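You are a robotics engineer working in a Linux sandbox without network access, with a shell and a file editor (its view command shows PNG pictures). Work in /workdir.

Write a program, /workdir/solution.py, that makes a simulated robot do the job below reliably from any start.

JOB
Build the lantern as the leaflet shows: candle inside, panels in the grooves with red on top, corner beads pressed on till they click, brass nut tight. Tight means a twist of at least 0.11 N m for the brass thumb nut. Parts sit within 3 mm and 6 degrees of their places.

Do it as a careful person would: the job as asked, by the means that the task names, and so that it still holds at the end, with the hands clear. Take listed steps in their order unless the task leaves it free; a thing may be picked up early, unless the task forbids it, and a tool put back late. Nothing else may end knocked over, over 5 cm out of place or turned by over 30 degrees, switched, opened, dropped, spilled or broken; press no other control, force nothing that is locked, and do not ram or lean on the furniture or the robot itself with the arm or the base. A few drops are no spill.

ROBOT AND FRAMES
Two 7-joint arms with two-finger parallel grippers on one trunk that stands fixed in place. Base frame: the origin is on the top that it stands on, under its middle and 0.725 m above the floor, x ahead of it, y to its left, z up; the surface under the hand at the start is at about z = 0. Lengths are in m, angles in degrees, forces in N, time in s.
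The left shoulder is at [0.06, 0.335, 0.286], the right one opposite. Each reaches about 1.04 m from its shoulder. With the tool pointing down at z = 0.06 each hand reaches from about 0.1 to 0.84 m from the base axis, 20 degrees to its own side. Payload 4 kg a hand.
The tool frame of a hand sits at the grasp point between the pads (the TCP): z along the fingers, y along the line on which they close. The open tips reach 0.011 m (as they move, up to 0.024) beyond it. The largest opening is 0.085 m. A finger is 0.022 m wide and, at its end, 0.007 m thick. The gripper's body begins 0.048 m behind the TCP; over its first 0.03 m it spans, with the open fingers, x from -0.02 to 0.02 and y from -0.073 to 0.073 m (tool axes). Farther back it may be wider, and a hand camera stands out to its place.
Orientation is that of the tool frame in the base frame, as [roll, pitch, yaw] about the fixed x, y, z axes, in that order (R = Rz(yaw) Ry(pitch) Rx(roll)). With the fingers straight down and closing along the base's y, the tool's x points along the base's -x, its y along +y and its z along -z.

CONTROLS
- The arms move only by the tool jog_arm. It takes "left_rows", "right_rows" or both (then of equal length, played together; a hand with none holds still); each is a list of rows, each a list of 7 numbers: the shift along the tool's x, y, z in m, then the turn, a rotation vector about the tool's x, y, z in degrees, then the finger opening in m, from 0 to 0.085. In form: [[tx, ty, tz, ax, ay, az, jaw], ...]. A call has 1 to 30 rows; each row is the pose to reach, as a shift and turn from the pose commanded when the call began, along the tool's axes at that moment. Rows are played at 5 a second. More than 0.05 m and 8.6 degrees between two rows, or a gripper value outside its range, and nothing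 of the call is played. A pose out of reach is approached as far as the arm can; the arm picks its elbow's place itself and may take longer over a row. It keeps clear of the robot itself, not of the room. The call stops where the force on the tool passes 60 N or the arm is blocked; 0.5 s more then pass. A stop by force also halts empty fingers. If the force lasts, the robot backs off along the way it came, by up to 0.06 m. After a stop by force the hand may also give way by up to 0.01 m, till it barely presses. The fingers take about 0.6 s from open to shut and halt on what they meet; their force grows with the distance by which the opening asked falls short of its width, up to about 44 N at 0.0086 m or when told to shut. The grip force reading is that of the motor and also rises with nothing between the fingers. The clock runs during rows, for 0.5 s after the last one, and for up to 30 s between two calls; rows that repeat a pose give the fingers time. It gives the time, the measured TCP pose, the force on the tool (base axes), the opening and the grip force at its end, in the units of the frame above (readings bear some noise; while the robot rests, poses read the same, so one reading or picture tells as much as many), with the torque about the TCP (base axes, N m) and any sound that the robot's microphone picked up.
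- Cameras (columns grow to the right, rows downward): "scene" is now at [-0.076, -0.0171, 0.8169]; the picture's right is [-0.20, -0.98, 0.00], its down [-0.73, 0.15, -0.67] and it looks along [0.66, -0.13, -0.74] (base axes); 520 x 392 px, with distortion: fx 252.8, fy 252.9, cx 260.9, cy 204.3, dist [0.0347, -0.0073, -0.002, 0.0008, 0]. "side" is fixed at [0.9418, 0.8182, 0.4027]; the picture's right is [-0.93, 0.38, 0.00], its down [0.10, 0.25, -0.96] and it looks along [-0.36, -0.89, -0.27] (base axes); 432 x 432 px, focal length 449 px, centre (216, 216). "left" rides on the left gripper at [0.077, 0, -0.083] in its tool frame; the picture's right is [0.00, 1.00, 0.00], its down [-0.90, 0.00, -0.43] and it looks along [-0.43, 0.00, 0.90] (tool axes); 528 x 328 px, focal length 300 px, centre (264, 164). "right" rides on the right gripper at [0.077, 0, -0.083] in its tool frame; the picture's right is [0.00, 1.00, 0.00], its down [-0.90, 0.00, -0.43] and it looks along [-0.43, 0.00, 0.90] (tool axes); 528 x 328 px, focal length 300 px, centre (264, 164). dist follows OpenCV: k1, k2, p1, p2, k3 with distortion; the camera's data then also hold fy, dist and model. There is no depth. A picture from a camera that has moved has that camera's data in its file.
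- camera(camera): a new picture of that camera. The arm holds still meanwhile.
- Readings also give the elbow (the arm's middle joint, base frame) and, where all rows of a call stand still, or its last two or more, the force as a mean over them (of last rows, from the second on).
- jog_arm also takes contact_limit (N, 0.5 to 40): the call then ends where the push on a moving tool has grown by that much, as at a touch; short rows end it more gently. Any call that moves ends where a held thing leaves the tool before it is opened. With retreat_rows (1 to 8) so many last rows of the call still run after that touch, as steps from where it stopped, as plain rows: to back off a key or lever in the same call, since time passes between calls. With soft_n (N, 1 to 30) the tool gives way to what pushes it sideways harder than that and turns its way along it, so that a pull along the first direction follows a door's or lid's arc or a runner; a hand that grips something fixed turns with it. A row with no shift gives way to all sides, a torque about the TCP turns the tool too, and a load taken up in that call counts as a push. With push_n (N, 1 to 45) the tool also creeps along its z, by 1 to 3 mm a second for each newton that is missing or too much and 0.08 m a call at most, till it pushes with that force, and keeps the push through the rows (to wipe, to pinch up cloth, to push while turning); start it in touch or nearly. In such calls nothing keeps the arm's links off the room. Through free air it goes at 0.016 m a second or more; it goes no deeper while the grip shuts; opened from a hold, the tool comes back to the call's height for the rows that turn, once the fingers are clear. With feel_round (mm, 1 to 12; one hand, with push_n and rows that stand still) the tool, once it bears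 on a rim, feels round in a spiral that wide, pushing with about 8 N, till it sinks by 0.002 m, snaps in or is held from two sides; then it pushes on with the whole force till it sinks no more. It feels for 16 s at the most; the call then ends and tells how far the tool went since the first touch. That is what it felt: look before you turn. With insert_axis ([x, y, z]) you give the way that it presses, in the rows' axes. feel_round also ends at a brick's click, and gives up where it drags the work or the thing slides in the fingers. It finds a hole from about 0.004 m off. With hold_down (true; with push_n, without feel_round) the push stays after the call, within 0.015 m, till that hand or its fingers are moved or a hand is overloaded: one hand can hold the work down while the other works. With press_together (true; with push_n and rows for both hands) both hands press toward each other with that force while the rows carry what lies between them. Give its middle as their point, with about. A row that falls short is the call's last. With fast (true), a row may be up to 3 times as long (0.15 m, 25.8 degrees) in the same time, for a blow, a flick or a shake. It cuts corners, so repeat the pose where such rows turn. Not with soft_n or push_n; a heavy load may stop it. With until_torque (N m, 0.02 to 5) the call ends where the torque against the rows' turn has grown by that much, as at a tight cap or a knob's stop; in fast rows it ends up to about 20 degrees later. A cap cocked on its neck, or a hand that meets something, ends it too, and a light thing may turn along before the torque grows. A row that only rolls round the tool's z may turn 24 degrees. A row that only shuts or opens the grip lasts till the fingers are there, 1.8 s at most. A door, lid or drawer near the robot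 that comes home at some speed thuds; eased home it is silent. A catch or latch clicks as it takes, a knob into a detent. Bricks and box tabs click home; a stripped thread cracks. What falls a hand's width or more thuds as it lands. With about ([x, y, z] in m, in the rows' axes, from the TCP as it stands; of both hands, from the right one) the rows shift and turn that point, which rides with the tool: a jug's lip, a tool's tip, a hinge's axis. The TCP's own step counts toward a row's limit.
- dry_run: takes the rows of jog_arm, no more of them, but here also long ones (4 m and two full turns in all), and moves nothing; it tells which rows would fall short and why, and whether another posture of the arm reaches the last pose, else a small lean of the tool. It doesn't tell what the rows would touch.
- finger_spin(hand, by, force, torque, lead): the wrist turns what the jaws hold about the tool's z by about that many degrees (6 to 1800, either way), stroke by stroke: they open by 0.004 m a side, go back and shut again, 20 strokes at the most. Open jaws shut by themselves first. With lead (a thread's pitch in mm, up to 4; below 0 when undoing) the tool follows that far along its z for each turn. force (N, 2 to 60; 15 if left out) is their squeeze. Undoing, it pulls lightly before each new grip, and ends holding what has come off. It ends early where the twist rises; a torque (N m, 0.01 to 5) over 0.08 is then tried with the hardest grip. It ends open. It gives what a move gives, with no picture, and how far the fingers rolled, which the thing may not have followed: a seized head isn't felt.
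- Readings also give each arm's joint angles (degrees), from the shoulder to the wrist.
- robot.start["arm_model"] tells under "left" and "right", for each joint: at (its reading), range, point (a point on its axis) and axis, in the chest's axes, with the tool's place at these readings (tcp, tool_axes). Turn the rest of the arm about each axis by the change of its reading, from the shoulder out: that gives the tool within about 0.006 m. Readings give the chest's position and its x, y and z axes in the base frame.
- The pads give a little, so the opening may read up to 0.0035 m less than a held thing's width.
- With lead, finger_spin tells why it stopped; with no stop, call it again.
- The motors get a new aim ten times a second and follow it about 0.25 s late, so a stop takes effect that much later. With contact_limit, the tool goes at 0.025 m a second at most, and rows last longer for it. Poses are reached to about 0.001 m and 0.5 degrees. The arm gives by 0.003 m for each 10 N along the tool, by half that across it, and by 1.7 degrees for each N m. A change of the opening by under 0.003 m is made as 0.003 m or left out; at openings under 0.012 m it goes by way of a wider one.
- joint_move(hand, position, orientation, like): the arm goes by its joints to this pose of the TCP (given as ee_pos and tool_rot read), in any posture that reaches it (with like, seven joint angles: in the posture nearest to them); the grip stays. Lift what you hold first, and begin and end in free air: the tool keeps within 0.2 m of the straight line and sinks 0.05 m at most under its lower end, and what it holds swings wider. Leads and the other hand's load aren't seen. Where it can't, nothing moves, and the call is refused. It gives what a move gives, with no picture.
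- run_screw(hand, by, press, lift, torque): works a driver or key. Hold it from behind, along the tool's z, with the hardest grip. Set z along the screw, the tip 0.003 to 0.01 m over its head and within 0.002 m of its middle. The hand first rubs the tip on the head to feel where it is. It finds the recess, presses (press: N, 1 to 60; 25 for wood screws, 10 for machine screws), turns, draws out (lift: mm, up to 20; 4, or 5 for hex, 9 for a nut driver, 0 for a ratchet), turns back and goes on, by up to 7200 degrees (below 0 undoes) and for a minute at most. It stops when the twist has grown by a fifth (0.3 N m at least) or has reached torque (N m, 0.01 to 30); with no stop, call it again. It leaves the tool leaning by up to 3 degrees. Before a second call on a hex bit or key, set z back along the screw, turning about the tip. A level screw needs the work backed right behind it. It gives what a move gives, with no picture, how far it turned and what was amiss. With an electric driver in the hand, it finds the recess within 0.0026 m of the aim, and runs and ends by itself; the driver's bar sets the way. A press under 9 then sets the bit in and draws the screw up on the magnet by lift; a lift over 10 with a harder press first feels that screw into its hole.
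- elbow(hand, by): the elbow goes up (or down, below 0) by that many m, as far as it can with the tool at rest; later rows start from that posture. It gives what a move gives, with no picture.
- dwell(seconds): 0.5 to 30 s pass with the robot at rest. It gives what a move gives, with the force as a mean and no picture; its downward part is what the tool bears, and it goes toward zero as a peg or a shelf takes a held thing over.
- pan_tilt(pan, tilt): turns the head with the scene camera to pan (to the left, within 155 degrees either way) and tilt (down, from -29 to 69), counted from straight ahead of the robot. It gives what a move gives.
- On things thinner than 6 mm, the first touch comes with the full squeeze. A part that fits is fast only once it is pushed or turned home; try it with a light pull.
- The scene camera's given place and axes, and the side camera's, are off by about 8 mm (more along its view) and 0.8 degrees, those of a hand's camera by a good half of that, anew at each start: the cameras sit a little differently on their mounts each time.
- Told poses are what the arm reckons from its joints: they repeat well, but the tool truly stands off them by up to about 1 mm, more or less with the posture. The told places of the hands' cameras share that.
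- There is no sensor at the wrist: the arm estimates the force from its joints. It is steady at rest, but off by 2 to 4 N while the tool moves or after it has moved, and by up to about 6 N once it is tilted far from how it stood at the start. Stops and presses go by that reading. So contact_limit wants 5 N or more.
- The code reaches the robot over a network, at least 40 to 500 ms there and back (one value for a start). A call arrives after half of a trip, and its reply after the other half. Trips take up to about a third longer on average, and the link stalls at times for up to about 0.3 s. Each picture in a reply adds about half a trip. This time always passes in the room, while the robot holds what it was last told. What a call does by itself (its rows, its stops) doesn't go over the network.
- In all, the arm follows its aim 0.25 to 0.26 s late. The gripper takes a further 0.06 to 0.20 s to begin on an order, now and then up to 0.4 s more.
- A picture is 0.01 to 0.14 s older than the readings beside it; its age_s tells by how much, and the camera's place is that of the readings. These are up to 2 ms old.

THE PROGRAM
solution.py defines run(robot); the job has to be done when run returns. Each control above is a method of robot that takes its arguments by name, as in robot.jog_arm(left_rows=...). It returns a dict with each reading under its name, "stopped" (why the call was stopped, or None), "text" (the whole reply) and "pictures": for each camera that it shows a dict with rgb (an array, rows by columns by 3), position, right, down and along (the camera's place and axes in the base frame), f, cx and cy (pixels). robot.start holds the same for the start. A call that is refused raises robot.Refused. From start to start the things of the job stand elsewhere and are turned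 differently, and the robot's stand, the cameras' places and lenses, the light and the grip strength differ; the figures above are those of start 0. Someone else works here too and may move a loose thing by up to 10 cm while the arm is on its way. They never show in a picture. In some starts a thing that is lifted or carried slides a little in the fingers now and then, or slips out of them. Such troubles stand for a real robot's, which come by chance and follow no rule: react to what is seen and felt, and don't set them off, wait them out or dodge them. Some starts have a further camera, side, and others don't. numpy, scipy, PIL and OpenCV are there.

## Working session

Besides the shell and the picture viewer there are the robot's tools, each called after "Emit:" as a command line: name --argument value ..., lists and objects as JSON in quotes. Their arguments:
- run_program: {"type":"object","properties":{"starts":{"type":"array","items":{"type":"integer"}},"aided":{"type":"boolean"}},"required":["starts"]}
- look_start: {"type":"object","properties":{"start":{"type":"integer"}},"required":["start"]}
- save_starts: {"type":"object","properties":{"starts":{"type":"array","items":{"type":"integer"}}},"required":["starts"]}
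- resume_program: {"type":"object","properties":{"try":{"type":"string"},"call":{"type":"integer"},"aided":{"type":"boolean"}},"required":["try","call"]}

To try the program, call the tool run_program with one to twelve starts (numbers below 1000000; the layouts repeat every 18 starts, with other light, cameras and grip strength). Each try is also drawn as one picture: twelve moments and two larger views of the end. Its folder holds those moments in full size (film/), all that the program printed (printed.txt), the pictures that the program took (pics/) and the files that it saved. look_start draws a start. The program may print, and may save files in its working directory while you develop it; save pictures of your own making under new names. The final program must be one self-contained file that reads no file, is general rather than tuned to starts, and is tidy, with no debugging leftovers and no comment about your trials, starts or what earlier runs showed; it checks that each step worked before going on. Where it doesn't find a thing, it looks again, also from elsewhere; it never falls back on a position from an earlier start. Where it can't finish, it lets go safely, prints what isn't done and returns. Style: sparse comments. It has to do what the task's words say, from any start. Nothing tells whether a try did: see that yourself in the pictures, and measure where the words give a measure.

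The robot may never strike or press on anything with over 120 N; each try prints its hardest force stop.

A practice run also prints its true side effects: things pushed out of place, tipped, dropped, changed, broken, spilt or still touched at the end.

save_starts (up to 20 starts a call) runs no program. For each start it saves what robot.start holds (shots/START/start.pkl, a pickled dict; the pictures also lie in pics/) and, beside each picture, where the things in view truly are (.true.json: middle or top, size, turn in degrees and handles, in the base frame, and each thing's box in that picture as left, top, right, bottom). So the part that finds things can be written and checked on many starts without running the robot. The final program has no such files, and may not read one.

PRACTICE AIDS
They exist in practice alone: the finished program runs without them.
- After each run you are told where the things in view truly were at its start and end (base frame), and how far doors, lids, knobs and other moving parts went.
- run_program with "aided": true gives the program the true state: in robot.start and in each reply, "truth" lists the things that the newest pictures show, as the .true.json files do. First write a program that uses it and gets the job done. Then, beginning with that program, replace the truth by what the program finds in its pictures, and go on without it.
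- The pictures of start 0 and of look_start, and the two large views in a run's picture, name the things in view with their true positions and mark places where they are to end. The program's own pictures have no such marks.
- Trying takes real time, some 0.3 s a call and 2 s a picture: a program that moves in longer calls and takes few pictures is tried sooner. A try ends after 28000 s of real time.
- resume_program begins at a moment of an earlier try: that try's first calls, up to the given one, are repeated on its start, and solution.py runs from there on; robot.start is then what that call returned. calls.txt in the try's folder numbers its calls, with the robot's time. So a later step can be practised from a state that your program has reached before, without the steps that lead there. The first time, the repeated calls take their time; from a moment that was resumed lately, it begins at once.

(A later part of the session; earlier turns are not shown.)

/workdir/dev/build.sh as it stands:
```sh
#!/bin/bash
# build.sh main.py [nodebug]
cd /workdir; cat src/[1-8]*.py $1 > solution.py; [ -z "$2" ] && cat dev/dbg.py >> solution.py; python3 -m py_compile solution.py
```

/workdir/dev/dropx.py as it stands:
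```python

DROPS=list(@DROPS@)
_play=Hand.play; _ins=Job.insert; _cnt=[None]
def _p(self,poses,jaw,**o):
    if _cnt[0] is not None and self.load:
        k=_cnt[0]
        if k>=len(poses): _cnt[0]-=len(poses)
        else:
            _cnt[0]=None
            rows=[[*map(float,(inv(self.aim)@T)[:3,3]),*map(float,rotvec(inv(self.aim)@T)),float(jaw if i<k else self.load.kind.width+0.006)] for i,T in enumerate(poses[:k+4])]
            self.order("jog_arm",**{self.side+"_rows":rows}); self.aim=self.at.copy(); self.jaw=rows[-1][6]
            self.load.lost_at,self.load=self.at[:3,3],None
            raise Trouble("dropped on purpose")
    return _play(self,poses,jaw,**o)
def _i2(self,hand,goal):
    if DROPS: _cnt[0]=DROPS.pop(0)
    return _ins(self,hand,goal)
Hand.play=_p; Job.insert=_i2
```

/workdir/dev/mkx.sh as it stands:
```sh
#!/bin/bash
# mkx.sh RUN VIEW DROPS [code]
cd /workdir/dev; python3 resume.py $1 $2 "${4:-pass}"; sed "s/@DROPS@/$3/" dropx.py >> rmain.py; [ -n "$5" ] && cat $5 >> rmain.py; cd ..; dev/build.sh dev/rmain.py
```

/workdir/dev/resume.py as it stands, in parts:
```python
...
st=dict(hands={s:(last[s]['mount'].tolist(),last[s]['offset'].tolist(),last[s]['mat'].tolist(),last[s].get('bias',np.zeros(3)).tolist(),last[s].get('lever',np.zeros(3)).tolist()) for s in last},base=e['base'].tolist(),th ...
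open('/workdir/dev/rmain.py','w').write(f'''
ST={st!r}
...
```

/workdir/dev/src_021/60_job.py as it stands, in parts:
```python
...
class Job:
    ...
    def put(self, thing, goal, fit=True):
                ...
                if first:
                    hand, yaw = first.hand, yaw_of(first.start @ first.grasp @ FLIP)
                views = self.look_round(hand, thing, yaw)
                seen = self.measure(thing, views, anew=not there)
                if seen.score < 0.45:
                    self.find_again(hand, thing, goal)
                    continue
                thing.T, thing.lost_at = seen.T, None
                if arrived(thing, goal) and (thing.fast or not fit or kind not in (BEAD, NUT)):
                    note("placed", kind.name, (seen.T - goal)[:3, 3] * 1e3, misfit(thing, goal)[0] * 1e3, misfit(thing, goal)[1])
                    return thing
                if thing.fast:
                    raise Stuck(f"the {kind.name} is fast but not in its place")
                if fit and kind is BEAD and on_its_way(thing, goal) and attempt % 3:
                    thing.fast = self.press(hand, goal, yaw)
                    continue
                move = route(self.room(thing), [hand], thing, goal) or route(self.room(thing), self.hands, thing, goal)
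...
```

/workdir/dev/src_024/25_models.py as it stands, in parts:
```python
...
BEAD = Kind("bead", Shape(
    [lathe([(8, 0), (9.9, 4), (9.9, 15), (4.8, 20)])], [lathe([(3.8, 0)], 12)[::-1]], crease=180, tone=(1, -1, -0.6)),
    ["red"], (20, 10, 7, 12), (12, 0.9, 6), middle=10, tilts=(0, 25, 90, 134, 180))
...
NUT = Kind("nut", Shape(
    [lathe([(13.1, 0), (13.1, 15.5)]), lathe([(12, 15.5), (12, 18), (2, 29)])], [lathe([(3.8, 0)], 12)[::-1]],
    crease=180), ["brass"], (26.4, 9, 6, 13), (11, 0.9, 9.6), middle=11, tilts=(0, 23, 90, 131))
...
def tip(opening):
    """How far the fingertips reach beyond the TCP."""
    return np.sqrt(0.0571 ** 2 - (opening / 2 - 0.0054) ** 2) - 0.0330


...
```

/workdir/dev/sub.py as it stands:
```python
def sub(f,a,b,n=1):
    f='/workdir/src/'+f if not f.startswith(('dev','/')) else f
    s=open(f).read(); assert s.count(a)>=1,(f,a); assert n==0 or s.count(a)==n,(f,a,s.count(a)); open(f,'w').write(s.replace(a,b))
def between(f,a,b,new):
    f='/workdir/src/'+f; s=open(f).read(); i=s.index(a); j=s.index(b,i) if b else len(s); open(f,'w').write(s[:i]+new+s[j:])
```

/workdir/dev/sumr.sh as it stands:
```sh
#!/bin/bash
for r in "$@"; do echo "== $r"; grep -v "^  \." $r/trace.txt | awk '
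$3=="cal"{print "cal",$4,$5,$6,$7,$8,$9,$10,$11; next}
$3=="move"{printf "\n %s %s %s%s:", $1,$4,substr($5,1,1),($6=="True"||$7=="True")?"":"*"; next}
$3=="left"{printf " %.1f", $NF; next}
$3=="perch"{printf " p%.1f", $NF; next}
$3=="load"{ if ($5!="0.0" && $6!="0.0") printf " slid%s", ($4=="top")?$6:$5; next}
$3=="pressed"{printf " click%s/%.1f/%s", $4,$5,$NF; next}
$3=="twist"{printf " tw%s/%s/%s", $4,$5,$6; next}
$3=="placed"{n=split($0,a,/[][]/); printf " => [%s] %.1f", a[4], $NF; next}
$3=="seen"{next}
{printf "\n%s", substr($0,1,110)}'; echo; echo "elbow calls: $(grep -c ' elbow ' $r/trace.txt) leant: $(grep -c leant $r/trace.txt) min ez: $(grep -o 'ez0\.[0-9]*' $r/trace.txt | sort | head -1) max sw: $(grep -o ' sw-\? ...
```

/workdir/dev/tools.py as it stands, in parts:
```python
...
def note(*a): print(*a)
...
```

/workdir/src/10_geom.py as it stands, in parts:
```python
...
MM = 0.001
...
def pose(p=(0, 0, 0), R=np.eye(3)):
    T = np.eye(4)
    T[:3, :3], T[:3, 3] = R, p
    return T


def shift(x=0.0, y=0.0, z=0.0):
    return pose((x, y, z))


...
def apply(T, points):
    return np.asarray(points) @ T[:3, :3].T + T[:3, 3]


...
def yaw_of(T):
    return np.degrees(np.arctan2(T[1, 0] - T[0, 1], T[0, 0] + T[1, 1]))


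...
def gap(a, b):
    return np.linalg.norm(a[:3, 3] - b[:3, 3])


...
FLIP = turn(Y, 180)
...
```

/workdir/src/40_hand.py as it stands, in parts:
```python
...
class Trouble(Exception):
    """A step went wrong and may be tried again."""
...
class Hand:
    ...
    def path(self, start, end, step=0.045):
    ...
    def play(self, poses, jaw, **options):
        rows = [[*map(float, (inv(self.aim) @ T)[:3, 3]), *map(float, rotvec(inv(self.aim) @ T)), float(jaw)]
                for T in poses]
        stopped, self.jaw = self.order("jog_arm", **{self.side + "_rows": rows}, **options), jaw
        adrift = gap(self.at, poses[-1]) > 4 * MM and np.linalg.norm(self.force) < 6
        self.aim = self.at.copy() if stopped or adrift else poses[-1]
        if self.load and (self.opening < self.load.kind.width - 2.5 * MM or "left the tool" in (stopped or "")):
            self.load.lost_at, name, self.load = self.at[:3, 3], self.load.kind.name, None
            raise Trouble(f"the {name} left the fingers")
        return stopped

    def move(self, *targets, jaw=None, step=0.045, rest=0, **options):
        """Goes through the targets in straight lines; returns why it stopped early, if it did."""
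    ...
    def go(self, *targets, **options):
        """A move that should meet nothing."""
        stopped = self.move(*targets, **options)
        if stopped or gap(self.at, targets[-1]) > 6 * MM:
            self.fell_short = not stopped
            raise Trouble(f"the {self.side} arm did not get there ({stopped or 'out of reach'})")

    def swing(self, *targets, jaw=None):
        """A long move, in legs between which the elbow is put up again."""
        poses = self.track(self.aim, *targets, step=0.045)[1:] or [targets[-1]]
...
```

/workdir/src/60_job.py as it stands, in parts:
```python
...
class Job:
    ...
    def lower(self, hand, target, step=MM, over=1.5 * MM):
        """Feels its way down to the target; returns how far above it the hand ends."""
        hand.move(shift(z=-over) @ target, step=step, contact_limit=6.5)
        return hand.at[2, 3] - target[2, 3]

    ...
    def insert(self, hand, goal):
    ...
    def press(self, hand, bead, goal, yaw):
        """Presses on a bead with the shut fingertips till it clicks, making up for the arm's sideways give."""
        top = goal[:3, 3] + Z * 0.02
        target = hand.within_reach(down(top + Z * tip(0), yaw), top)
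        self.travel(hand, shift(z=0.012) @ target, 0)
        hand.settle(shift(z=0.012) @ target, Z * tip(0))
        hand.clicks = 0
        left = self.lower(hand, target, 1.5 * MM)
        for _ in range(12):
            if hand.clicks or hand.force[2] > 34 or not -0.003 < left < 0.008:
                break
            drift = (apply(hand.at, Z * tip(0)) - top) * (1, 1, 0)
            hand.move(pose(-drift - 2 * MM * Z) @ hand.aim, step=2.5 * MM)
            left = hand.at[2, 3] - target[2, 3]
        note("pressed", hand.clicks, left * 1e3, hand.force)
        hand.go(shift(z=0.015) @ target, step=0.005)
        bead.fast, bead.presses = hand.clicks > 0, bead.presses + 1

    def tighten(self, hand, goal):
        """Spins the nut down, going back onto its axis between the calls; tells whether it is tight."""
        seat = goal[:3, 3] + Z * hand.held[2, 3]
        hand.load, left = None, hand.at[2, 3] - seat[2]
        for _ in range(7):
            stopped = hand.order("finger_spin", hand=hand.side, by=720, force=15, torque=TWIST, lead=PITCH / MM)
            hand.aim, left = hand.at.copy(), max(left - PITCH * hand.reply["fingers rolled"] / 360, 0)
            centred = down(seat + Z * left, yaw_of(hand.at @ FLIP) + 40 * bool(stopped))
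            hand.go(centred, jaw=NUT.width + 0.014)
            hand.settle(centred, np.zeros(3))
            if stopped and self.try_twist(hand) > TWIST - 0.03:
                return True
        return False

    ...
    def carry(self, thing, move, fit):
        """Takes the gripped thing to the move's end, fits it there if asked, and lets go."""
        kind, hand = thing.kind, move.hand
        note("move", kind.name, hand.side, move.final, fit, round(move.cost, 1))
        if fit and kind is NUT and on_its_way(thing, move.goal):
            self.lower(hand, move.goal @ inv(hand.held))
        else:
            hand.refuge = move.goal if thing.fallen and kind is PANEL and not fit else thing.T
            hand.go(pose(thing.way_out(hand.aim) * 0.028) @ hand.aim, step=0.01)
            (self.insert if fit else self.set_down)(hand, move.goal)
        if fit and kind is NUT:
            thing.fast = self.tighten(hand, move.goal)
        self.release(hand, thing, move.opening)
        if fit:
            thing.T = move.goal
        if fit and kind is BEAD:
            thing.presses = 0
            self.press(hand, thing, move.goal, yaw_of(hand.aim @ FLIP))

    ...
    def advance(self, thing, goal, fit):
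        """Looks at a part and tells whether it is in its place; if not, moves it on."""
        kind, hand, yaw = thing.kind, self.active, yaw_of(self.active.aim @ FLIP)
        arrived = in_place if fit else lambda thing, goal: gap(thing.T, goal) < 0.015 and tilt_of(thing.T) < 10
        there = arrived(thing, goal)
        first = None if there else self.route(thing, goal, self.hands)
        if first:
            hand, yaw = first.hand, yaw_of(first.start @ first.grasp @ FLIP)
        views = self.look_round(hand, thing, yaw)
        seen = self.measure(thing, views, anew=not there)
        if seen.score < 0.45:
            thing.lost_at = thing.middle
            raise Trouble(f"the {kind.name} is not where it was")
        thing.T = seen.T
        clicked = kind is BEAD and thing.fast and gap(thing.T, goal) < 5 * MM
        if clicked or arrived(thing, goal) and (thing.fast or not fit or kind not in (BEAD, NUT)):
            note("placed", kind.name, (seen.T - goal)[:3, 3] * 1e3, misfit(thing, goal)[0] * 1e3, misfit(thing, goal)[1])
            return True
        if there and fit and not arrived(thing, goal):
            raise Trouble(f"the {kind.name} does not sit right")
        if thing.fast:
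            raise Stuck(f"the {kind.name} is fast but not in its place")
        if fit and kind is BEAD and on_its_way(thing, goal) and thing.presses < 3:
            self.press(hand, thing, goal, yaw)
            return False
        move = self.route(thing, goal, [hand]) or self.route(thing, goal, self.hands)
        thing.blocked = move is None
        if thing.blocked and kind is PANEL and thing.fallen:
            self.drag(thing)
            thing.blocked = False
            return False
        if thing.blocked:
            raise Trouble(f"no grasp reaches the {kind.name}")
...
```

View /workdir/runs/028_start78/film.png

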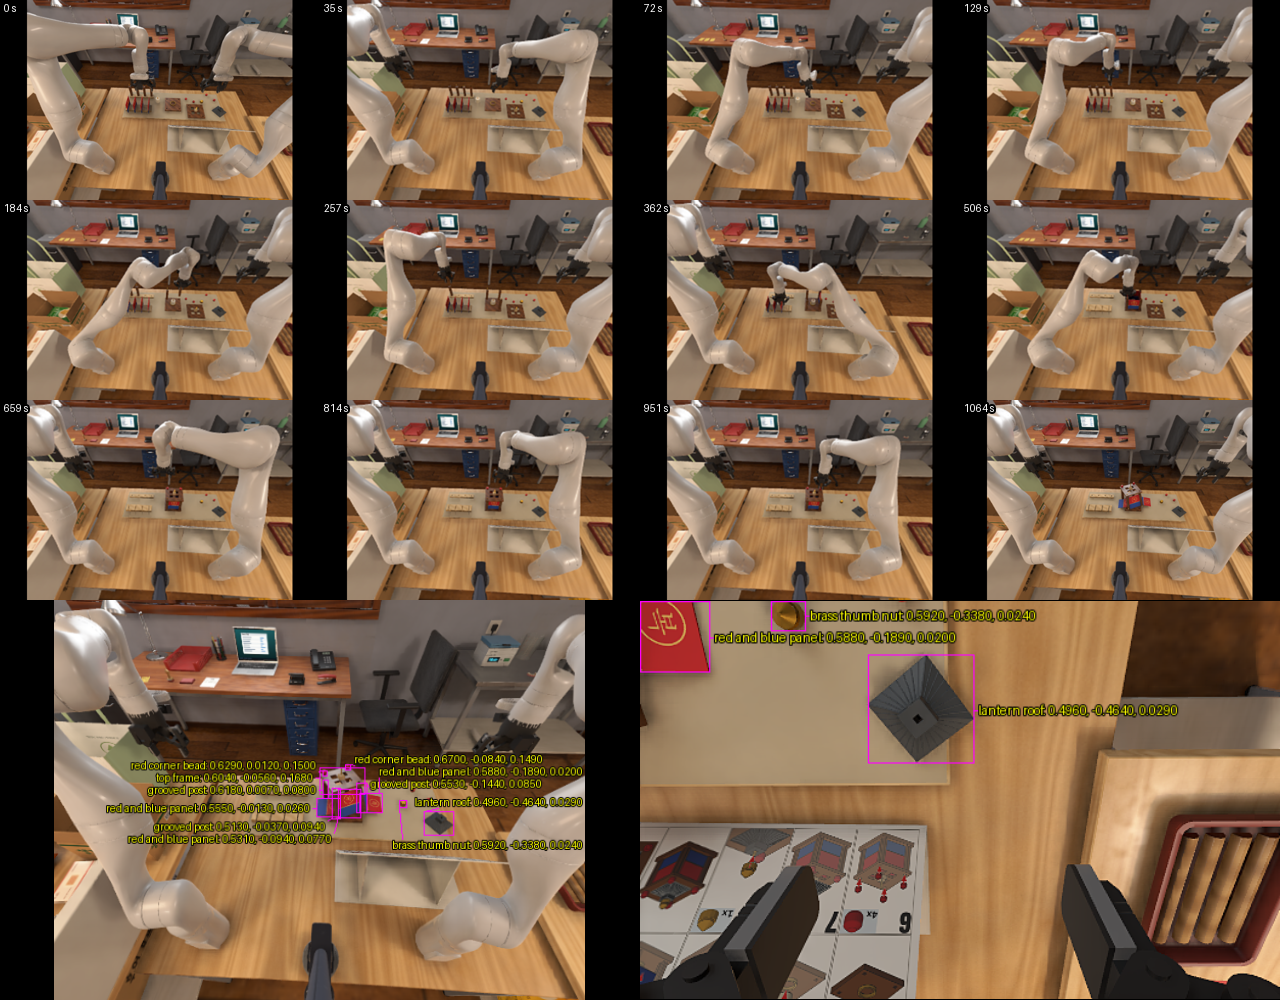

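```bash
cd /workdir; cat runs/*/trace.txt | grep -o "\['[^]]*\]" | sed 's/[0-9.]\+/N/g' | sort | uniq -c | sort -rn | head -30; grep -c . runs/028_start78/calls.txt; sed -n 380,392p runs/028_start78/calls.txt | cut -c1-250; grep -h -B8 "pressed" runs/028_start67/trace.txt | cut -c1-150 | head -40
```

```text
    291 ['stopped in row N (left hand): touch']
    158 ['stopped in row N (right hand): touch']
    122 ['left hand out of reach,approached as far as the arm can: row N']
    120 ['right hand out of reach,approached as far as the arm can: row N']
     82 ['heard: snap']
     80 ['hardest press of base,trunk or arm so far: N N','stops so far: N']
     60 ['fingers rolled: N','strokes: N']
     25 ['fingers rolled: N','strokes: N','stopped: the twist at the wrist rose to the torque asked for']
      9 ['the right upper arm leant on something,up to N N','hardest press of base,trunk or arm so far: N N','stops so far: N']
      8 ['right hand out of reach,approached as far as the arm can: row N (row N: joint N,N at its end (N is at the shoulder); short by N m and N degrees)','the right upper arm leant on something,up to N N','hardest press of base,trunk or arm so far: N N','stops so far: N','stopped in row N (right hand): the arm was blocked (upper arm on something outside)']
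      7 ['right hand out of reach,approached as far as the arm can: row N (row N: joint N,N at its end (N is at the shoulder); short by N m and N degrees)','hardest press of base,trunk or arm so far: N N','stops so far: N']
      6 ['right hand out of reach,approached as far as the arm can: row N (row N: joint N at its end (N is at the shoulder); short by N m and N degrees)','hardest press of base,trunk or arm so far: N N','stops so far: N']
      4 ['the left tool went since the first touch: [N,-N,-N]
      4 ['stopped in row N (right hand): the held thing left the tool']
      4 ['right hand out of reach,approached as far as the arm can: row N (row N: joint N,N at its end (N is at the shoulder); short by N m and N degrees)','the right upper arm leant on something,up to N N','hardest press of base,trunk or arm so far: N N','stops so far: N']
      3 ['left hand out of reach,approached as far as the arm can: row N (row N: joint N at its end (N is at the shoulder); short by N m and N degrees)']
      3 ['heard: thud']
      3 ['heard: thud','stopped in row N (left hand): the held thing left the tool']
      2 ['the right upper arm leant on something,up to N N','hardest press of base,trunk or arm so far: N N','stops so far: N','stopped in row N (right hand): the arm was blocked (upper arm on something outside)']
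      2 ['the left tool went since the first touch: [-N,N,-N]
      2 ['right hand out of reach,approached as far as the arm can: row N (row N: joint N at its end (N is at the shoulder); short by N m and N degrees)','the right upper arm leant on something,up to N N','hardest press of base,trunk or arm so far: N N','stops so far: N']
      2 ['heard: thud','stopped in row N (right hand): the held thing left the tool']
      2 ['heard: snap','hardest press of base,trunk or arm so far: N N','stops so far: N']
      1 ['the left tool went since the first touch: [N,N,-N]
      1 ['heard: thud,thud']
      1 ['hardest press of base,trunk or arm so far: N N','stops so far: N','stopped in row N (right hand): the held thing left the tool']
746
380 635.3 s jog_arm
381 636.0 s jog_arm
382 636.8 s jog_arm
383 639.5 s jog_arm
384 640.3 s jog_arm
385 641.1 s jog_arm
386 641.9 s jog_arm
387 642.7 s jog_arm
388 643.4 s jog_arm
389 644.2 s jog_arm
390 645.6 s jog_arm
391 646.8 s jog_arm
392 648.2 s jog_arm
  .388 1 t716.5 l at [601.9,67.5,201.1] [179.9,0.1,-30.0] F[-0.7,0.5,-1.4] o0.0 j[25,45,-2,59,1,77,4] sw2 ez0.58  
  .389 1 t717.4 l at [603.1,67.6,200.9] [179.9,0.1,-30.0] F[-1.2,0.1,-1.3] o0.0 j[25,45,-2,58,1,77,4] sw2 ez0.58  
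  .390 9 t719.9 l at [603.0,67.3,189.8] [179.9,0.0,-30.0] F[-1.2,0.0,4.3] o0.0 j[25,45,-2,60,1,75,4] sw2 ez0.58  {'contact_limit': 6.5}
  .391 1 t720.7 l at [602.7,67.7,189.7] [179.9,-0.2,-30.0] F[-1.1,-0.2,6.8] o0.0 j[25,45,-2,60,1,74,4] sw2 ez0.58  
  .392 1 t721.6 l at [602.8,67.8,189.6] [179.9,-0.3,-30.0] F[-1.3,-0.2,9.5] o0.0 j[25,45,-2,60,1,74,4] sw2 ez0.58  
  .393 1 t722.5 l at [602.4,68.2,189.6] [179.9,-0.5,-30.0] F[-0.8,0.6,11.7] o0.0 j[25,45,-2,61,1,74,4] sw2 ez0.58  
  .394 1 t723.4 l at [602.6,68.1,189.5] [180.0,-0.6,-30.0] F[-1.1,0.8,14.4] o0.0 j[25,45,-2,61,1,74,4] sw2 ez0.58  
  .395 1 t724.2 l at [602.8,67.6,188.9] [180.0,-0.6,-30.0] F[-1.8,0.6,16.2] o0.0 j[25,45,-2,61,1,74,4] sw2 ez0.58 ['heard: snap'] 
#395 v87 pressed 1 0.483 [-1.8  0.6 16.2]
--
  .422 2 t768.5 r at [603.8,-36.6,172.2] [-179.9,-0.1,30.1] F[0.8,-1.0,0.2] o34.4 j[26,48,-4,57,3,74,0] sw-4 ez0.57  
  .423 2 t769.6 r at [603.7,-36.9,201.1] [-179.9,-0.2,30.1] F[-0.1,-0.2,-0.2] o34.4 j[26,47,-4,54,3,79,0] sw-5 ez0.57  
  .424 1 t771.0 r at [602.2,-36.9,200.5] [-179.9,-0.1,30.1] F[0.1,-0.6,0.0] o0.0 j[27,47,-4,54,3,78,0] sw-4 ez0.57  
  .425 9 t773.4 r at [602.5,-36.1,190.8] [-179.9,-0.3,30.1] F[-0.1,0.0,5.8] o0.0 j[27,47,-4,56,3,77,0] sw-4 ez0.57  {'contact_limit': 6.5}
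  .426 1 t774.3 r at [603.1,-36.6,190.7] [-179.9,-0.5,30.1] F[-0.5,-0.1,8.2] o0.0 j[26,47,-4,56,3,76,0] sw-4 ez0.57  
  .427 1 t775.1 r at [603.0,-36.6,190.6] [-179.9,-0.6,30.1] F[-0.6,-0.2,10.6] o0.0 j[26,47,-4,56,3,76,0] sw-4 ez0.57  
  .428 1 t776.0 r at [602.6,-36.9,190.5] [-179.9,-0.8,30.1] F[-0.4,-0.6,12.7] o0.0 j[26,47,-4,57,3,76,0] sw-5 ez0.57  
  .429 1 t776.9 r at [602.8,-36.7,189.3] [-179.9,-0.8,30.1] F[-0.7,-1.9,13.6] o0.0 j[26,47,-4,57,3,76,0] sw-5 ez0.57 ['heard: snap'] 
#429 v93 pressed 1 0.977 [-0.7 -1.9 13.6]
--
  .456 1 t814.8 r at [498.4,-36.4,200.1] [179.7,0.0,29.7] F[1.9,0.6,-0.5] o0.0 j[29,35,-8,78,5,67,-8] sw-6 ez0.63  
  .457 9 t817.5 r at [499.3,-36.0,191.0] [179.8,0.0,29.7] F[-0.3,-1.1,0.8] o0.0 j[29,36,-8,79,5,66,-8] sw-6 ez0.63 ['stopped in row 9 (right hand): to
  .458 1 t818.4 r at [498.5,-36.5,190.5] [179.8,-0.2,29.7] F[-0.2,0.1,2.8] o0.0 j[29,35,-8,79,5,66,-8] sw-6 ez0.63  
  .459 1 t819.3 r at [499.2,-36.8,190.7] [179.8,-0.3,29.7] F[-1.0,0.2,6.1] o0.0 j[29,35,-8,79,5,65,-8] sw-6 ez0.63  
  .460 1 t820.2 r at [499.0,-36.3,190.6] [179.8,-0.4,29.7] F[-1.1,-0.4,9.3] o0.0 j[29,35,-8,80,5,65,-8] sw-6 ez0.63  
  .461 1 t821.0 r at [499.1,-36.0,190.5] [179.8,-0.5,29.7] F[-1.3,-0.4,12.1] o0.0 j[29,35,-8,80,5,65,-8] sw-6 ez0.63  
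  .462 1 t821.9 r at [498.7,-36.3,190.3] [179.8,-0.7,29.7] F[-0.9,-0.1,14.6] o0.0 j[29,35,-8,80,5,65,-8] sw-6 ez0.63  
  .463 1 t822.8 r at [499.0,-37.1,189.5] [179.8,-0.7,29.7] F[-1.5,0.3,16.1] o0.0 j[29,35,-8,80,5,64,-8] sw-6 ez0.63 ['heard: snap'] 
#463 v99 pressed 1 1.177 [-1.5  0.3 16.1]
--
  .494 1 t866.4 r at [498.3,68.2,200.5] [179.7,0.0,45.0] F[0.9,0.0,-0.9] o0.0 j[36,44,-12,62,9,75,-3] sw-11 ez0.59  
  .495 9 t869.2 r at [498.7,68.3,190.7] [179.7,0.0,45.0] F[1.0,-0.8,0.9] o0.0 j[36,45,-12,62,9,74,-3] sw-11 ez0.59 ['stopped in row 9 (right hand): to
  .496 1 t870.1 r at [498.9,67.7,190.6] [179.8,-0.2,45.0] F[0.9,0.0,3.1] o0.0 j[36,44,-12,63,9,74,-3] sw-11 ez0.59  
  .497 1 t871.0 r at [498.6,67.6,190.6] [179.7,-0.3,45.0] F[1.1,0.2,5.1] o0.0 j[36,44,-12,63,9,73,-3] sw-11 ez0.59  
  .498 1 t871.8 r at [499.1,67.4,190.5] [179.9,-0.2,45.0] F[1.1,0.0,9.5] o0.0 j[36,44,-12,63,9,74,-3] sw-11 ez0.59  
  .499 1 t872.8 r at [498.9,67.4,190.4] [179.8,-0.3,45.0] F[0.8,0.0,11.8] o0.0 j[36,44,-12,63,9,73,-3] sw-11 ez0.59  
  .500 1 t873.6 r at [498.6,67.5,190.3] [179.8,-0.4,45.0] F[1.4,-0.1,14.4] o0.0 j[36,44,-12,63,9,73,-3] sw-11 ez0.59  
  .501 1 t874.5 r at [499.2,67.9,189.3] [179.8,-0.4,45.0] F[0.2,0.6,15.9] o0.0 j[36,44,-12,63,9,73,-3] sw-11 ez0.59 ['heard: snap'] 
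#501 v105 pressed 1 0.977 [ 0.2  0.6 15.9]
```

```bash
cd /workdir; grep -h -B1 -A1 "as far as the arm can: row [0-9]*'\]" runs/028*/trace.txt runs/024*/trace.txt | cut -c1-220 | head -20; echo; grep -l "as far as the arm can: row [0-9]*'\]" runs/*/trace.txt | tr '\n' ' '; echo;  grep -h -A2 "short by" runs/*/trace.txt | cut -c1-330 | head -24
```

```text
  .21 8 t36.9 r at [552.1,-15.1,160.4] [-179.9,-18.0,95.4] F[2.4,0.9,0.2] o85.1 j[5,46,-36,78,10,55,60] sw-27 ez0.58  
  .23 elbow t39.3 r at [551.8,-14.9,160.5] [-179.9,-18.0,95.3] F[0.8,0.4,0.5] o85.1 j[23,40,-1,78,-20,57,82] sw-2 ez0.61 ['right hand out of reach,approached as far as the arm can: row 1'] {'hand': 'right', 'by': 0.3}
  .24 10 t42.0 r at [524.7,24.7,191.6] [179.9,0.1,155.4] F[0.8,-0.9,-1.3] o85.1 j[34,43,-6,65,4,72,116] sw-5 ez0.59  
--
  .45 8 t74.3 l at [552.0,44.4,160.0] [180.0,-18.0,-92.9] F[0.4,0.3,-0.2] o85.1 j[3,43,-33,81,6,53,63] sw23 ez0.60  
  .47 elbow t76.2 l at [552.0,44.2,160.2] [-179.9,-18.0,-93.0] F[0.0,-0.9,-0.4] o85.1 j[15,39,-10,82,-13,54,78] sw8 ez0.61 ['left hand out of reach,approached as far as the arm can: row 1'] {'hand': 'left', 'by': 0.3}
  .48 10 t78.9 l at [526.6,2.2,191.7] [179.8,-0.1,-153.2] F[-0.8,-0.1,-0.1] o85.1 j[27,42,-15,68,11,72,111] sw12 ez0.60  
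--
  .54 21 t107.5 r at [714.0,98.6,97.0] [-160.8,-5.7,-40.9] F[1.0,-0.4,-0.2] o85.1 j[44,65,36,45,-39,58,-57] sw31 ez0.46  
  .56 elbow t109.4 r at [714.0,98.3,96.7] [-160.8,-5.8,-41.0] F[0.3,-0.4,-0.3] o85.1 j[39,63,18,44,-19,54,-65] sw14 ez0.47 ['right hand out of reach,approached as far as the arm can: row 1'] {'hand': 'right', 'by': 0.3}
  .57 21 t114.3 r at [714.0,88.7,95.3] [-180.0,-14.0,33.6] F[0.5,-0.6,-0.8] o85.1 j[34,68,7,30,-7,68,3] sw4 ez0.44  
--
  .72 3 t144.2 r at [640.6,-263.9,83.0] [-179.9,-29.9,-89.8] F[0.7,-0.1,0.3] o51.1 j[38,61,39,66,-4,68,-102] sw32 ez0.49  
  .73 elbow t146.1 r at [640.5,-264.4,82.4] [180.0,-30.0,-89.9] F[0.1,-0.3,0.1] o51.1 j[28,57,16,65,16,69,-115] sw12 ez0.51 ['right hand out of reach,approached as far as the arm can: row 1'] {'hand': 'right', 'by': 0.3}
  .74 12 t149.1 r at [635.9,-270.4,87.6] [179.8,-0.2,-26.4] F[0.6,0.1,-0.1] o85.1 j[-2,50,-16,74,15,58,-42] sw-13 ez0.56  
  .75 9 t151.6 r at [629.3,-277.5,92.7] [179.8,-0.1,45.6] F[0.3,1.2,-1.2] o85.1 j[-11,52,-32,75,29,61,20] sw-26 ez0.55  
  .77 elbow t153.3 r at [629.8,-277.1,93.1] [179.8,-0.1,45.4] F[0.6,0.6,-1.5] o85.1 j[-6,49,-21,75,19,59,27] sw-17 ez0.56 ['right hand out of reach,approached as far as the arm can: row 1'] {'hand': 'right', 'by': 0.3}
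  .78 9 t155.8 r at [648.1,-277.4,92.6] [179.9,0.1,118.9] F[0.1,-0.4,0.3] o85.1 j[-12,55,-38,70,33,65,92] sw-31 ez0.53  
  .79 elbow t157.5 r at [648.0,-277.6,93.1] [179.9,0.1,118.7] F[-0.2,-0.2,0.0] o85.1 j[-2,50,-15,71,13,60,105] sw-12 ez0.56 ['right hand out of reach,approached as far as the arm can: row 1'] {'hand': 'right', 'by': 0.3}
  .80 2 t158.5 r at [651.6,-277.4,92.9] [179.8,0.2,135.2] F[0.0,-0.4,0.0] o85.1 j[-4,51,-19,70,17,61,119] sw-16 ez0.55  

runs/018_start45/trace.txt runs/018_start48/trace.txt runs/018_start49/trace.txt runs/018_start59/trace.txt runs/021_start48/trace.txt runs/021_start54/trace.txt runs/021_start55/trace.txt runs/021_start56/trace.txt runs/021_start57/trace.txt runs/021_start58/trace.txt runs/021_start60/trace.txt runs/021_start61/trace.txt runs/021_start62/trace.txt runs/021_start64/trace.txt runs/022_start54/trace.txt runs/024_start79/trace.txt runs/024_start83/trace.txt runs/024_start84/trace.txt runs/024_start85/trace.txt runs/024_start86/trace.txt runs/024_start88/trace.txt runs/026_start85/trace.txt runs/027_start79/trace.txt runs/027_start85/trace.txt runs/028_start67/trace.txt runs/028_start69/trace.txt runs/028_start71/trace.txt runs/028_start78/trace.txt 
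  .6 2 t558.3 r at [671.0,-109.2,74.4] [-176.8,-1.0,93.7] F[1.9,-0.8,-1.0] o49.6 j[42,80,56] sw-45 ez0.45 ["right hand out of reach,approached as far as the arm can: row 1 (row 1: the arm can't take that pose from this posture; short by 0.0 m and 3.0 degrees)"] 
  .7 4 t559.9 r at [666.0,-105.6,114.2] [-177.0,-1.0,93.7] F[0.0,-1.3,-1.8] o49.6 j[41,83,56] sw-45 ez0.47  
  .8 8 t562.9 r at [674.3,-87.7,167.1] [-179.2,-0.1,49.1] F[0.9,-0.3,-0.8] o85.1 j[35,87,14] sw-39 ez0.49  
--
  .541 2 t1146.5 r at [627.1,-248.2,164.2] [-178.0,-1.2,-33.0] F[-1.2,-0.6,-0.4] o85.2 j[93,-112,-176] sw102 ez0.36 ['right hand out of reach,approached as far as the arm can: row 1 (row 1: joint 6,7 at its end (1 is at the shoulder); short by 0.028 m and 2.0 degrees)','the right upper arm leant on something,up to 45 N','hardest
the right arm did not get there (stopped in row 1 (right hand): the arm was blocked (upper arm on something outside); the commanded pose is now the measured one); trying again
  .542 2 t1147.9 r at [627.5,-247.6,166.2] [-177.8,-1.3,-33.0] F[-1.4,-0.9,-0.7] o85.2 j[93,-112,-176] sw103 ez0.36 ['the right upper arm leant on something,up to 32 N','hardest press of base,trunk or arm so far: 72 N','stops so far: 3'] 
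  .543 4 t1149.2 r at [627.4,-244.9,176.0] [-177.1,-1.7,-32.8] F[-1.0,0.1,0.1] o85.2 j[91,-114,-176] sw106 ez0.35 ['right hand out of reach,approached as far as the arm can: row 2 (row 2: joint 6,7 at its end (1 is at the shoulder); short by 0.007 m and 0.0 degrees)','the right upper arm leant on something,up to 66 N','hardest p
  .544 3 t1150.4 r at [626.9,-245.1,164.9] [-177.6,-1.5,-32.7] F[-0.9,-1.6,-0.6] o85.2 j[94,-110,-175] sw101 ez0.36 ['right hand out of reach,approached as far as the arm can: row 1 (row 1: joint 7 at its end (1 is at the shoulder); short by 0.02 m and 1.0 degrees)','the right upper arm leant on something,up to 30 N','hardest pr
the right arm did not get there (out of reach); trying again
  .545 2 t1151.8 r at [626.9,-245.1,165.1] [-177.6,-1.5,-32.7] F[-0.9,-1.6,-0.4] o85.2 j[94,-110,-175] sw101 ez0.36 ['hardest press of base,trunk or arm so far: 72 N','stops so far: 4'] 
  .546 4 t1153.4 r at [624.5,-246.3,195.6] [-177.6,-1.5,-32.2] F[-2.4,1.2,-1.0] o85.2 j[90,-118,-175] sw108 ez0.36 ['right hand out of reach,approached as far as the arm can: row 3 (row 3: joint 6,7 at its end (1 is at the shoulder); short by 0.007 m and 0.0 degrees)','the right upper arm leant on something,up to 41 N','hardest 
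  .547 3 t1154.9 r at [625.2,-248.1,158.4] [-178.2,-1.3,-32.6] F[-2.6,0.1,0.6] o85.2 j[97,-108,-175] sw97 ez0.37 ['right hand out of reach,approached as far as the arm can: row 2 (row 2: joint 7 at its end (1 is at the shoulder); short by 0.036 m and 2.0 degrees)','the right upper arm leant on something,up to 5 N','hardest press
the right arm did not get there (out of reach); trying again
  .548 2 t1156.2 r at [625.2,-248.2,158.3] [-178.3,-1.4,-32.6] F[-2.5,0.2,0.7] o85.2 j[97,-108,-175] sw97 ez0.37 ['hardest press of base,trunk or arm so far: 72 N','stops so far: 4'] 
  .549 4 t1158.0 r at [623.4,-249.5,195.7] [-178.3,-1.4,-32.7] F[-1.4,0.3,0.0] o85.2 j[91,-118,-176] sw108 ez0.36 ['right hand out of reach,approached as far as the arm can: row 4 (row 4: joint 6,7 at its end (1 is at the shoulder); short by 0.013 m and 0.0 degrees)','the right upper arm leant on something,up to 32 N','hardest p
  .550 3 t1159.4 r at [624.4,-249.8,157.8] [-178.8,-0.8,-32.6] F[-1.2,-2.5,-0.6] o85.2 j[97,-109,-175] sw98 ez0.37 ['right hand out of reach,approached as far as the arm can: row 2 (row 2: joint 7 at its end (1 is at the shoulder); short by 0.036 m and 2.0 degrees)','hardest press of base,trunk or arm so far: 72 N','stops so far
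the right arm did not get there (out of reach); trying again
  .551 2 t1160.9 r at [624.3,-249.8,157.6] [-178.9,-0.8,-32.6] F[-1.2,-2.5,-0.5] o85.2 j[97,-109,-175] sw98 ez0.37 ['hardest press of base,trunk or arm so far: 72 N','stops so far: 4'] 
  .552 4 t1162.7 r at [623.0,-251.3,194.6] [-178.9,-0.8,-32.6] F[-1.5,-1.2,-2.3] o85.2 j[92,-118,-176] sw108 ez0.36 ['right hand out of reach,approached as far as the arm can: row 4 (row 4: joint 6,7 at its end (1 is at the shoulder); short by 0.013 m and 0.0 degrees)','the right upper arm leant on something,up to 21 N','hardest
  .553 3 t1165.0 r at [624.8,-248.5,175.6] [-177.4,-1.1,-33.0] F[-1.4,-0.3,-1.6] o85.2 j[92,-114,-175] sw104 ez0.36 ['right hand out of reach,approached as far as the arm can: row 2 (row 2: joint 6,7 at its end (1 is at the shoulder); short by 0.024 m and 1.0 degrees)','the right upper arm leant on something,up to 83 N','hardest
the right arm did not get there (stopped in row 3 (right hand): the arm was blocked (upper arm on something outside); the commanded pose is now the measured one); trying again
  .554 2 t1166.4 r at [624.9,-248.7,175.6] [-177.5,-1.2,-33.1] F[-1.4,-0.3,-1.6] o85.2 j[92,-114,-175] sw104 ez0.36 ['hardest press of base,trunk or arm so far: 81 N','stops so far: 5'] 
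  .555 4 t1167.9 r at [623.6,-249.4,200.6] [-177.3,-1.4,-32.5] F[-0.4,0.5,-2.2] o85.2 j[91,-117,-175] sw107 ez0.37 ['right hand out of reach,approached as far as the arm can: row 3 (row 3: joint 6,7 at its end (1 is at the shoulder); short by 0.013 m and 0.0 degrees)','hardest press of base,trunk or arm so far: 81 N','stops so f
```

```bash
cd /workdir; grep -h "pressed 1" runs/*/trace.txt | awk '{print $5, $NF}' | tr -d ']' | sort -k2 -n | awk '{printf "%s/%s ", $1,$2}'; echo; dev/sumr.sh runs/028_start69 runs/028_start67 runs/028_start71
```

```text
0.06/ 0.725/ 0.996/ 1.069/ 1.44/ 0.228/12.8 0.228/12.8 0.364/13.4 0.453/13.4 0.635/13.4 1.037/13.5 0.712/13.6 0.977/13.6 0.725/13.9 0.787/13.9 0.812/14.1 0.896/14.1 0.587/14.2 0.735/14.2 1.043/14.3 0.353/14.5 0.625/14.5 0.16/14.6 0.637/14.6 0.26/14.8 0.937/14.9 0.06/15.1 0.364/15.1 0.535/15.1 1.143/15.1 0.16/15.3 0.464/15.3 0.58/15.3 0.364/15.4 1.284/15.4 1.44/15.4 0.253/15.5 0.687/15.5 0.525/15.6 1.096/15.6 0.637/15.7 0.787/15.8 1.44/15.8 0.484/15.9 0.837/15.9 0.977/15.9 0.36/16.1 0.56/16.1 1.177/16.1 0.483/16.2 1.34/16.2 0.235/16.3 0.48/16.3 0.58/16.3 0.996/16.3 0.937/16.5 0.869/16.6 0.26/16.8 0.637/16.8 0.26/17.1 0.737/17.1 0.336/17.3 0.684/17.3 0.969/17.7 1.043/18.2 0.769/20.6 
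== runs/028_start69
cal right 0.818 10 [550. 15.1 24.3] -0.029 [
cal left 0.843 10 [550.3 15.1 24.7] -0.008 [-3.1

 #67 bead r: => [ 0.1  0.6 -1.1] 0.0
 #90 candle r*:
 #108 candle r*:
 #133 candle r: 2.6 => [-0.3 -0.1  1. ] 0.0
 #159 post l: slid0.009 0.8 => [-0.1 -0.3  0.9] 0.8
 #185 post l: 1.1 => [ 0.1 -0.2  1.2] 0.6
 #214 post l: 10.8 10.5 11.0 10.5 11.6 0.1 => [ 0.2 -0.3  1.2] 0.1
 #266 post l: 1.4 => [-0.  -0.1  1.1] 0.6
 #291 panel l: p0.3 -0.2 => [-0.  -0.1  0.9] 0.2
 #320 panel l: p0.7 -0.1 => [ 0.1 -0.2  0.5] 0.4
 #352 panel l: p0.6 0.0 => [0.1 0.2 0.9] 0.5
 #380 panel l: p7.9 0.2 => [0.7 0.  1.2] 0.1
the top frame is not where it was; looking again
#417 v92 base 0.248 1078 [0.  0.2] 0.135
#417 v92 check panel 0.547 426
#417 v92 check panel 0.664 352
#417 v92 check panel 0.765 198
#417 v92 check panel 0.786 535
#417 v92 check post 0.449 274
#417 v92 check post 0.602 358
#417 v92 check post 0.628 344
#417 v92 check post 0.563 259
#417 v92 landed 0.045
#417 v92 fallen top frame 0.796 [ 555.6 -150.4   19.8] 0.254
 #427 top f:
the top frame left the fingers; looking again
#443 v101 base 0.255 1088 [-0.  0.] 0.004
#443 v101 check panel 0.545 484
#443 v101 check panel 0.618 353
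#443 v101 check panel 0.728 232
#443 v101 check panel 0.775 476
#443 v101 check post 0.436 264
#443 v101 check post 0.608 314
#443 v101 check post 0.596 387
#443 v101 check post 0.541 320
#443 v101 landed 0.045
#443 v101 fallen top frame 0.789 [ 556.6 -151.2   19.7] 0.36
 #453 top f: 0.8 => [0.6 0.5 0.4] 0.2
 #479 bead r: 0.6 click1/1.1/15.6] => [ 0.2 -0.7  1.2] 0.0
 #516 bead r: slid0.003 2.5 click1/1.0/16.3] => [0.4 0.3 1.4] 0.0
 #550 bead r: slid0.003 1.8 click1/0.9/14.1] => [0.6 0.6 0.9] 0.0
 #583 bead r: slid0.003 2.4 click1/1.0/] => [0.3 0.3 1.1] 0.0
 #616 roof r: 0.0
#632 v140 base 0.668 215 [ 1.8 -0.1] -0.019
#632 v140 landed 0.0
#632 v140 fallen roof 0.793 [ 476.1 -187.9   24.9] 0.269
 #642 roof r: 2.2 => [-0.1  0.5  1.4] 0.4
 #670 nut r: 11.8 7.1 tw-0.02/0.36/-0.01 => [-1.9  0.1  1.3] 0.0
elbow calls: 10 leant: 0 min ez: ez0.39 max sw: 57
== runs/028_start67
cal right 0.875 10 [550.7 15.3 24.5] 0.096 [-0.6
cal left 0.903 10 [550.4 15.9 24.6] 0.008 [

 #64 candle r*:
 #86 candle r*:
 #109 candle r: 2.2 => [-0.1  0.2  0.5] 0.0
 #136 post l: 1.0 => [ 0.  -0.2  1.4] 0.4
 #162 post l: 1.0 => [ 0.3 -0.3  1.5] 0.2
 #185 post l: 1.0 => [ 0.1 -0.2  1. ] 0.2
 #209 post l: 0.9 => [ 0.3 -0.5  1.5] 0.1
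 #231 panel l: p0.8 0.1 => [-0.   0.1  0.5] 0.3
 #261 panel l: p1.1 0.2 => [ 0.  -0.8  0.6] 0.2
 #291 panel l: p1.3 -0.2 => [0.  0.1 1.2] 0.3
 #321 panel l: p1.3 0.3 => [-0.   0.1  0.9] 0.1
 #350 top f: 0.5 => [0.3 0.6 0.1] 0.2
 #377 bead l: 1.4 click1/0.5/16.2] => [0.3 0.1 1.4] 0.0
 #416 bead r: slid0.003 1.7 click1/1.0/13.6] => [-0.  -0.   0.4] 0.0
 #446 bead r: slid0.003 1.8 click1/1.2/16.1] => [-0.5 -0.2  0.1] 0.0
 #482 bead r: 4.1 click1/1.0/15.9] => [-0.5  0.3  0.3] 0.0
 #518 roof r: 1.3 => [0.9 0.7 1.5] 0.5
 #543 nut r: 7.0 tw0.13/0.46/0.11 => [-0.   0.2  1.1] 0.0
elbow calls: 11 leant: 0 min ez: ez0.43 max sw: 35
== runs/028_start71
cal right 0.924 10 [550.5 -85.3 24.6] 0.01 [-2.8
cal left 0.879 10 [549.9 -84. 25.2] 0.172 [

 #66 candle r: 1.3 => [0.  0.2 0. ] 0.0
 #90 post l: 0.7 => [-0.2 -0.3  0.2] 0.5
 #117 post l: slid0.012 0.9 => [ 0.  -0.5  0.4] 0.5
 #143 post l: slid0.012 10.5 10.6 10.6 10.8 10.6 10.7 10.9 10.8 10.7 10.9 10.8 10.9 10.8 10.8 11.0 9.7 8.9 9.5 10.1 -0.9 => [-0.1  0.1  0.3] 0.2
 #269 post l: 0.7 => [-0.  -0.   0.2] 0.3
 #296 panel r: p0.4 -0.2 => [-0.   0.3  0.5] 0.3
 #324 panel r: p4.1 0.1 => [-0.3  0.1  0.5] 0.1
 #355 panel l: p-0.4 -0.0 => [-0.1  0.   0.1] 0.2
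 #385 panel l: p-0.5 0.3 => [-0.7 -0.8 -0.1] 0.2
 #416 top f: slid0.003 0.5 => [ 0.7 -0.1  0.3] 0.2
 #439 bead r: 2.2 click1/1.1/] => [0.4 0.1 1. ] 0.0
 #471 bead r: 2.0 click1/0.8/20.6] => [-0.  -0.1  0.1] 0.0
 #507 bead r: slid0.006 1.6 click1/0.9/16.6] => [0.2 0.4 0.7] 0.0
 #538 bead r: 1.4 click1/1.0/17.7] => [-0.1  0.4  0.2] 0.0
 #574 roof r: 1.3 => [ 0.5 -0.3  0.9] 0.5
 #597 nut r: 6.8 tw-0.12/0.18/-0.13 => [-0.1  0.2  0.5] 0.0
elbow calls: 9 leant: 0 min ez: ez0.48 max sw: 25
```

```bash
cd /workdir/dev; cat > /tmp/e2.py <<'EOF'
import sys; sys.path.insert(0,'/workdir/dev')
from sub import *
sub('40_hand.py','''        adrift = gap(self.at, poses[-1]) > 4 * MM and np.linalg.norm(self.force) < 6
        self.aim = self.at.copy() if stopped or adrift else poses[-1]
''','''        self.aim = self.at.copy() if stopped or "short by" in self.reply["text"] else poses[-1]
''')
sub('40_hand.py','''        stopped = self.move(*targets, **options)
        if stopped or gap(self.at, targets[-1]) > 6 * MM:
            self.fell_short = not stopped
            raise Trouble(f"the {self.side} arm did not get there ({stopped or 'out of reach'})")
''','''        stopped = self.move(*targets, **options)
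        if gap(self.at, self.aim) > 4 * MM:
            self.aim = self.at.copy()
        if stopped or gap(self.at, targets[-1]) > 6 * MM:
            self.fell_short = "short by" in self.reply["text"]
            raise Trouble(f"the {self.side} arm did not get there ({stopped or 'it fell short'})")
''')
between('60_job.py','        hand.clicks = 0\n        left = self.lower(hand, target, 1.5 * MM)','    def tighten','''        left = self.lower(hand, target, 1.5 * MM)
        for _ in range(14):
            if hand.clicks or hand.force[2] > 34 or not -0.003 < left < 0.008:
                break
            drift = (apply(hand.at, Z * tip(0)) - top) * (1, 1, 0)
            hand.move(pose(-drift - 2 * MM * Z) @ hand.aim, step=2.5 * MM)
            left = hand.at[2, 3] - target[2, 3]
        note("pressed", hand.clicks, left * 1e3, hand.force)
        # A bead that bears the whole press at its final height has clicked before; a pull would lift the lantern.
        bead.fast, bead.presses = hand.clicks > 0 or hand.force[2] > 28 and left < 2.5 * MM, bead.presses + 1
        hand.go(shift(z=0.015) @ target, step=0.005)

''')
sub('60_job.py','''        kind, hand = thing.kind, move.hand
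        note("move"''','''        kind, hand, move.hand.clicks = thing.kind, move.hand, 0
        note("move"''')
sub('60_job.py','''        kind, hand, yaw = thing.kind, self.active, yaw_of(self.active.aim @ FLIP)
''','''        kind, hand, yaw = thing.kind, self.active, yaw_of(self.active.aim @ FLIP)
        if kind is BEAD and thing.fast:
            return True
''')
sub('60_job.py','''        clicked = kind is BEAD and thing.fast and gap(thing.T, goal) < 5 * MM
        if clicked or arrived(thing, goal) and (thing.fast or not fit or kind not in (BEAD, NUT)):''','''        if arrived(thing, goal) and (thing.fast or not fit or kind not in (BEAD, NUT)):''')
sub('60_job.py','''            self.press(hand, thing, goal, yaw)
            return False''','''            hand.clicks = 0
            self.press(hand, thing, goal, yaw)
            return False''')
EOF
python3 /tmp/e2.py; cd ..; sed -n '/def advance/,/def work/p' src/60_job.py
```

```text
    def advance(self, thing, goal, fit):
        """Looks at a part and tells whether it is in its place; if not, moves it on."""
        kind, hand, yaw = thing.kind, self.active, yaw_of(self.active.aim @ FLIP)
        if kind is BEAD and thing.fast:
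            return True
        arrived = in_place if fit else lambda thing, goal: gap(thing.T, goal) < 0.015 and tilt_of(thing.T) < 10
        there = arrived(thing, goal)
        first = None if there else self.route(thing, goal, self.hands)
        if first:
            hand, yaw = first.hand, yaw_of(first.start @ first.grasp @ FLIP)
        views = self.look_round(hand, thing, yaw)
        seen = self.measure(thing, views, anew=not there)
        if seen.score < 0.45:
            thing.lost_at = thing.middle
            raise Trouble(f"the {kind.name} is not where it was")
        thing.T = seen.T
        if arrived(thing, goal) and (thing.fast or not fit or kind not in (BEAD, NUT)):
            note("placed", kind.name, (seen.T - goal)[:3, 3] * 1e3, misfit(thing, goal)[0] * 1e3, misfit(thing, goal)[1])
            return True
        if there and fit and not arrived(thing, goal):
            raise Trouble(f"the {kind.name} does not sit right")
        if thing.fast:
            raise Stuck(f"the {kind.name} is fast but not in its place")
        if fit and kind is BEAD and on_its_way(thing, goal) and thing.presses < 3:
            hand.clicks = 0
            self.press(hand, thing, goal, yaw)
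            return False
        move = self.route(thing, goal, [hand]) or self.route(thing, goal, self.hands)
        thing.blocked = move is None
        if thing.blocked and kind is PANEL and thing.fallen:
            self.drag(thing)
            thing.blocked = False
            return False
        if thing.blocked:
            raise Trouble(f"no grasp reaches the {kind.name}")
        try:
            if move.hand is hand and self.grip(thing, move, views):
                self.carry(thing, move, fit and move.final)
        except Trouble:
            hand.shunned += [move.start @ move.grasp, move.goal @ move.grasp] * (thing.lost_at is None)
            raise
        return False

    def work(self, steps):
```

```bash
cd /workdir/dev; ./mkx.sh 021_start57 51 "[8]" "job.todo=job.todo[:1]"; grep -n "move panel" ../runs/021_start57/trace.txt ../runs/024_start84/trace.txt ../runs/028_start67/trace.txt ../runs/028_start71/trace.txt
```

```text
view 51 is call 229 -> resume at call 228
../runs/021_start57/trace.txt:238:#242 v54 move panel left True True 0.2
../runs/021_start57/trace.txt:266:#268 v59 move panel left True True 0.1
../runs/021_start57/trace.txt:300:#300 v64 move panel left True True 0.3
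../runs/021_start57/trace.txt:330:#328 v69 move panel left True True 0.0
../runs/024_start84/trace.txt:178:#191 v52 move panel right True True 0.1
../runs/024_start84/trace.txt:206:#217 v57 move panel right True True 0.2
../runs/024_start84/trace.txt:238:#247 v62 move panel left True True 0.3
../runs/024_start84/trace.txt:269:#276 v67 move panel left True True 0.0
../runs/028_start67/trace.txt:218:#231 v60 move panel left True True 0.4
../runs/028_start67/trace.txt:250:#261 v65 move panel left True True 0.4
../runs/028_start67/trace.txt:282:#291 v70 move panel left True True 0.3
../runs/028_start67/trace.txt:314:#321 v75 move panel left True True 0.0
../runs/028_start71/trace.txt:302:#296 v55 move panel right True True 0.2
../runs/028_start71/trace.txt:332:#324 v60 move panel right True True 0.6
../runs/028_start71/trace.txt:365:#355 v65 move panel left True True 0.5
../runs/028_start71/trace.txt:397:#385 v70 move panel left True True 0.0
```

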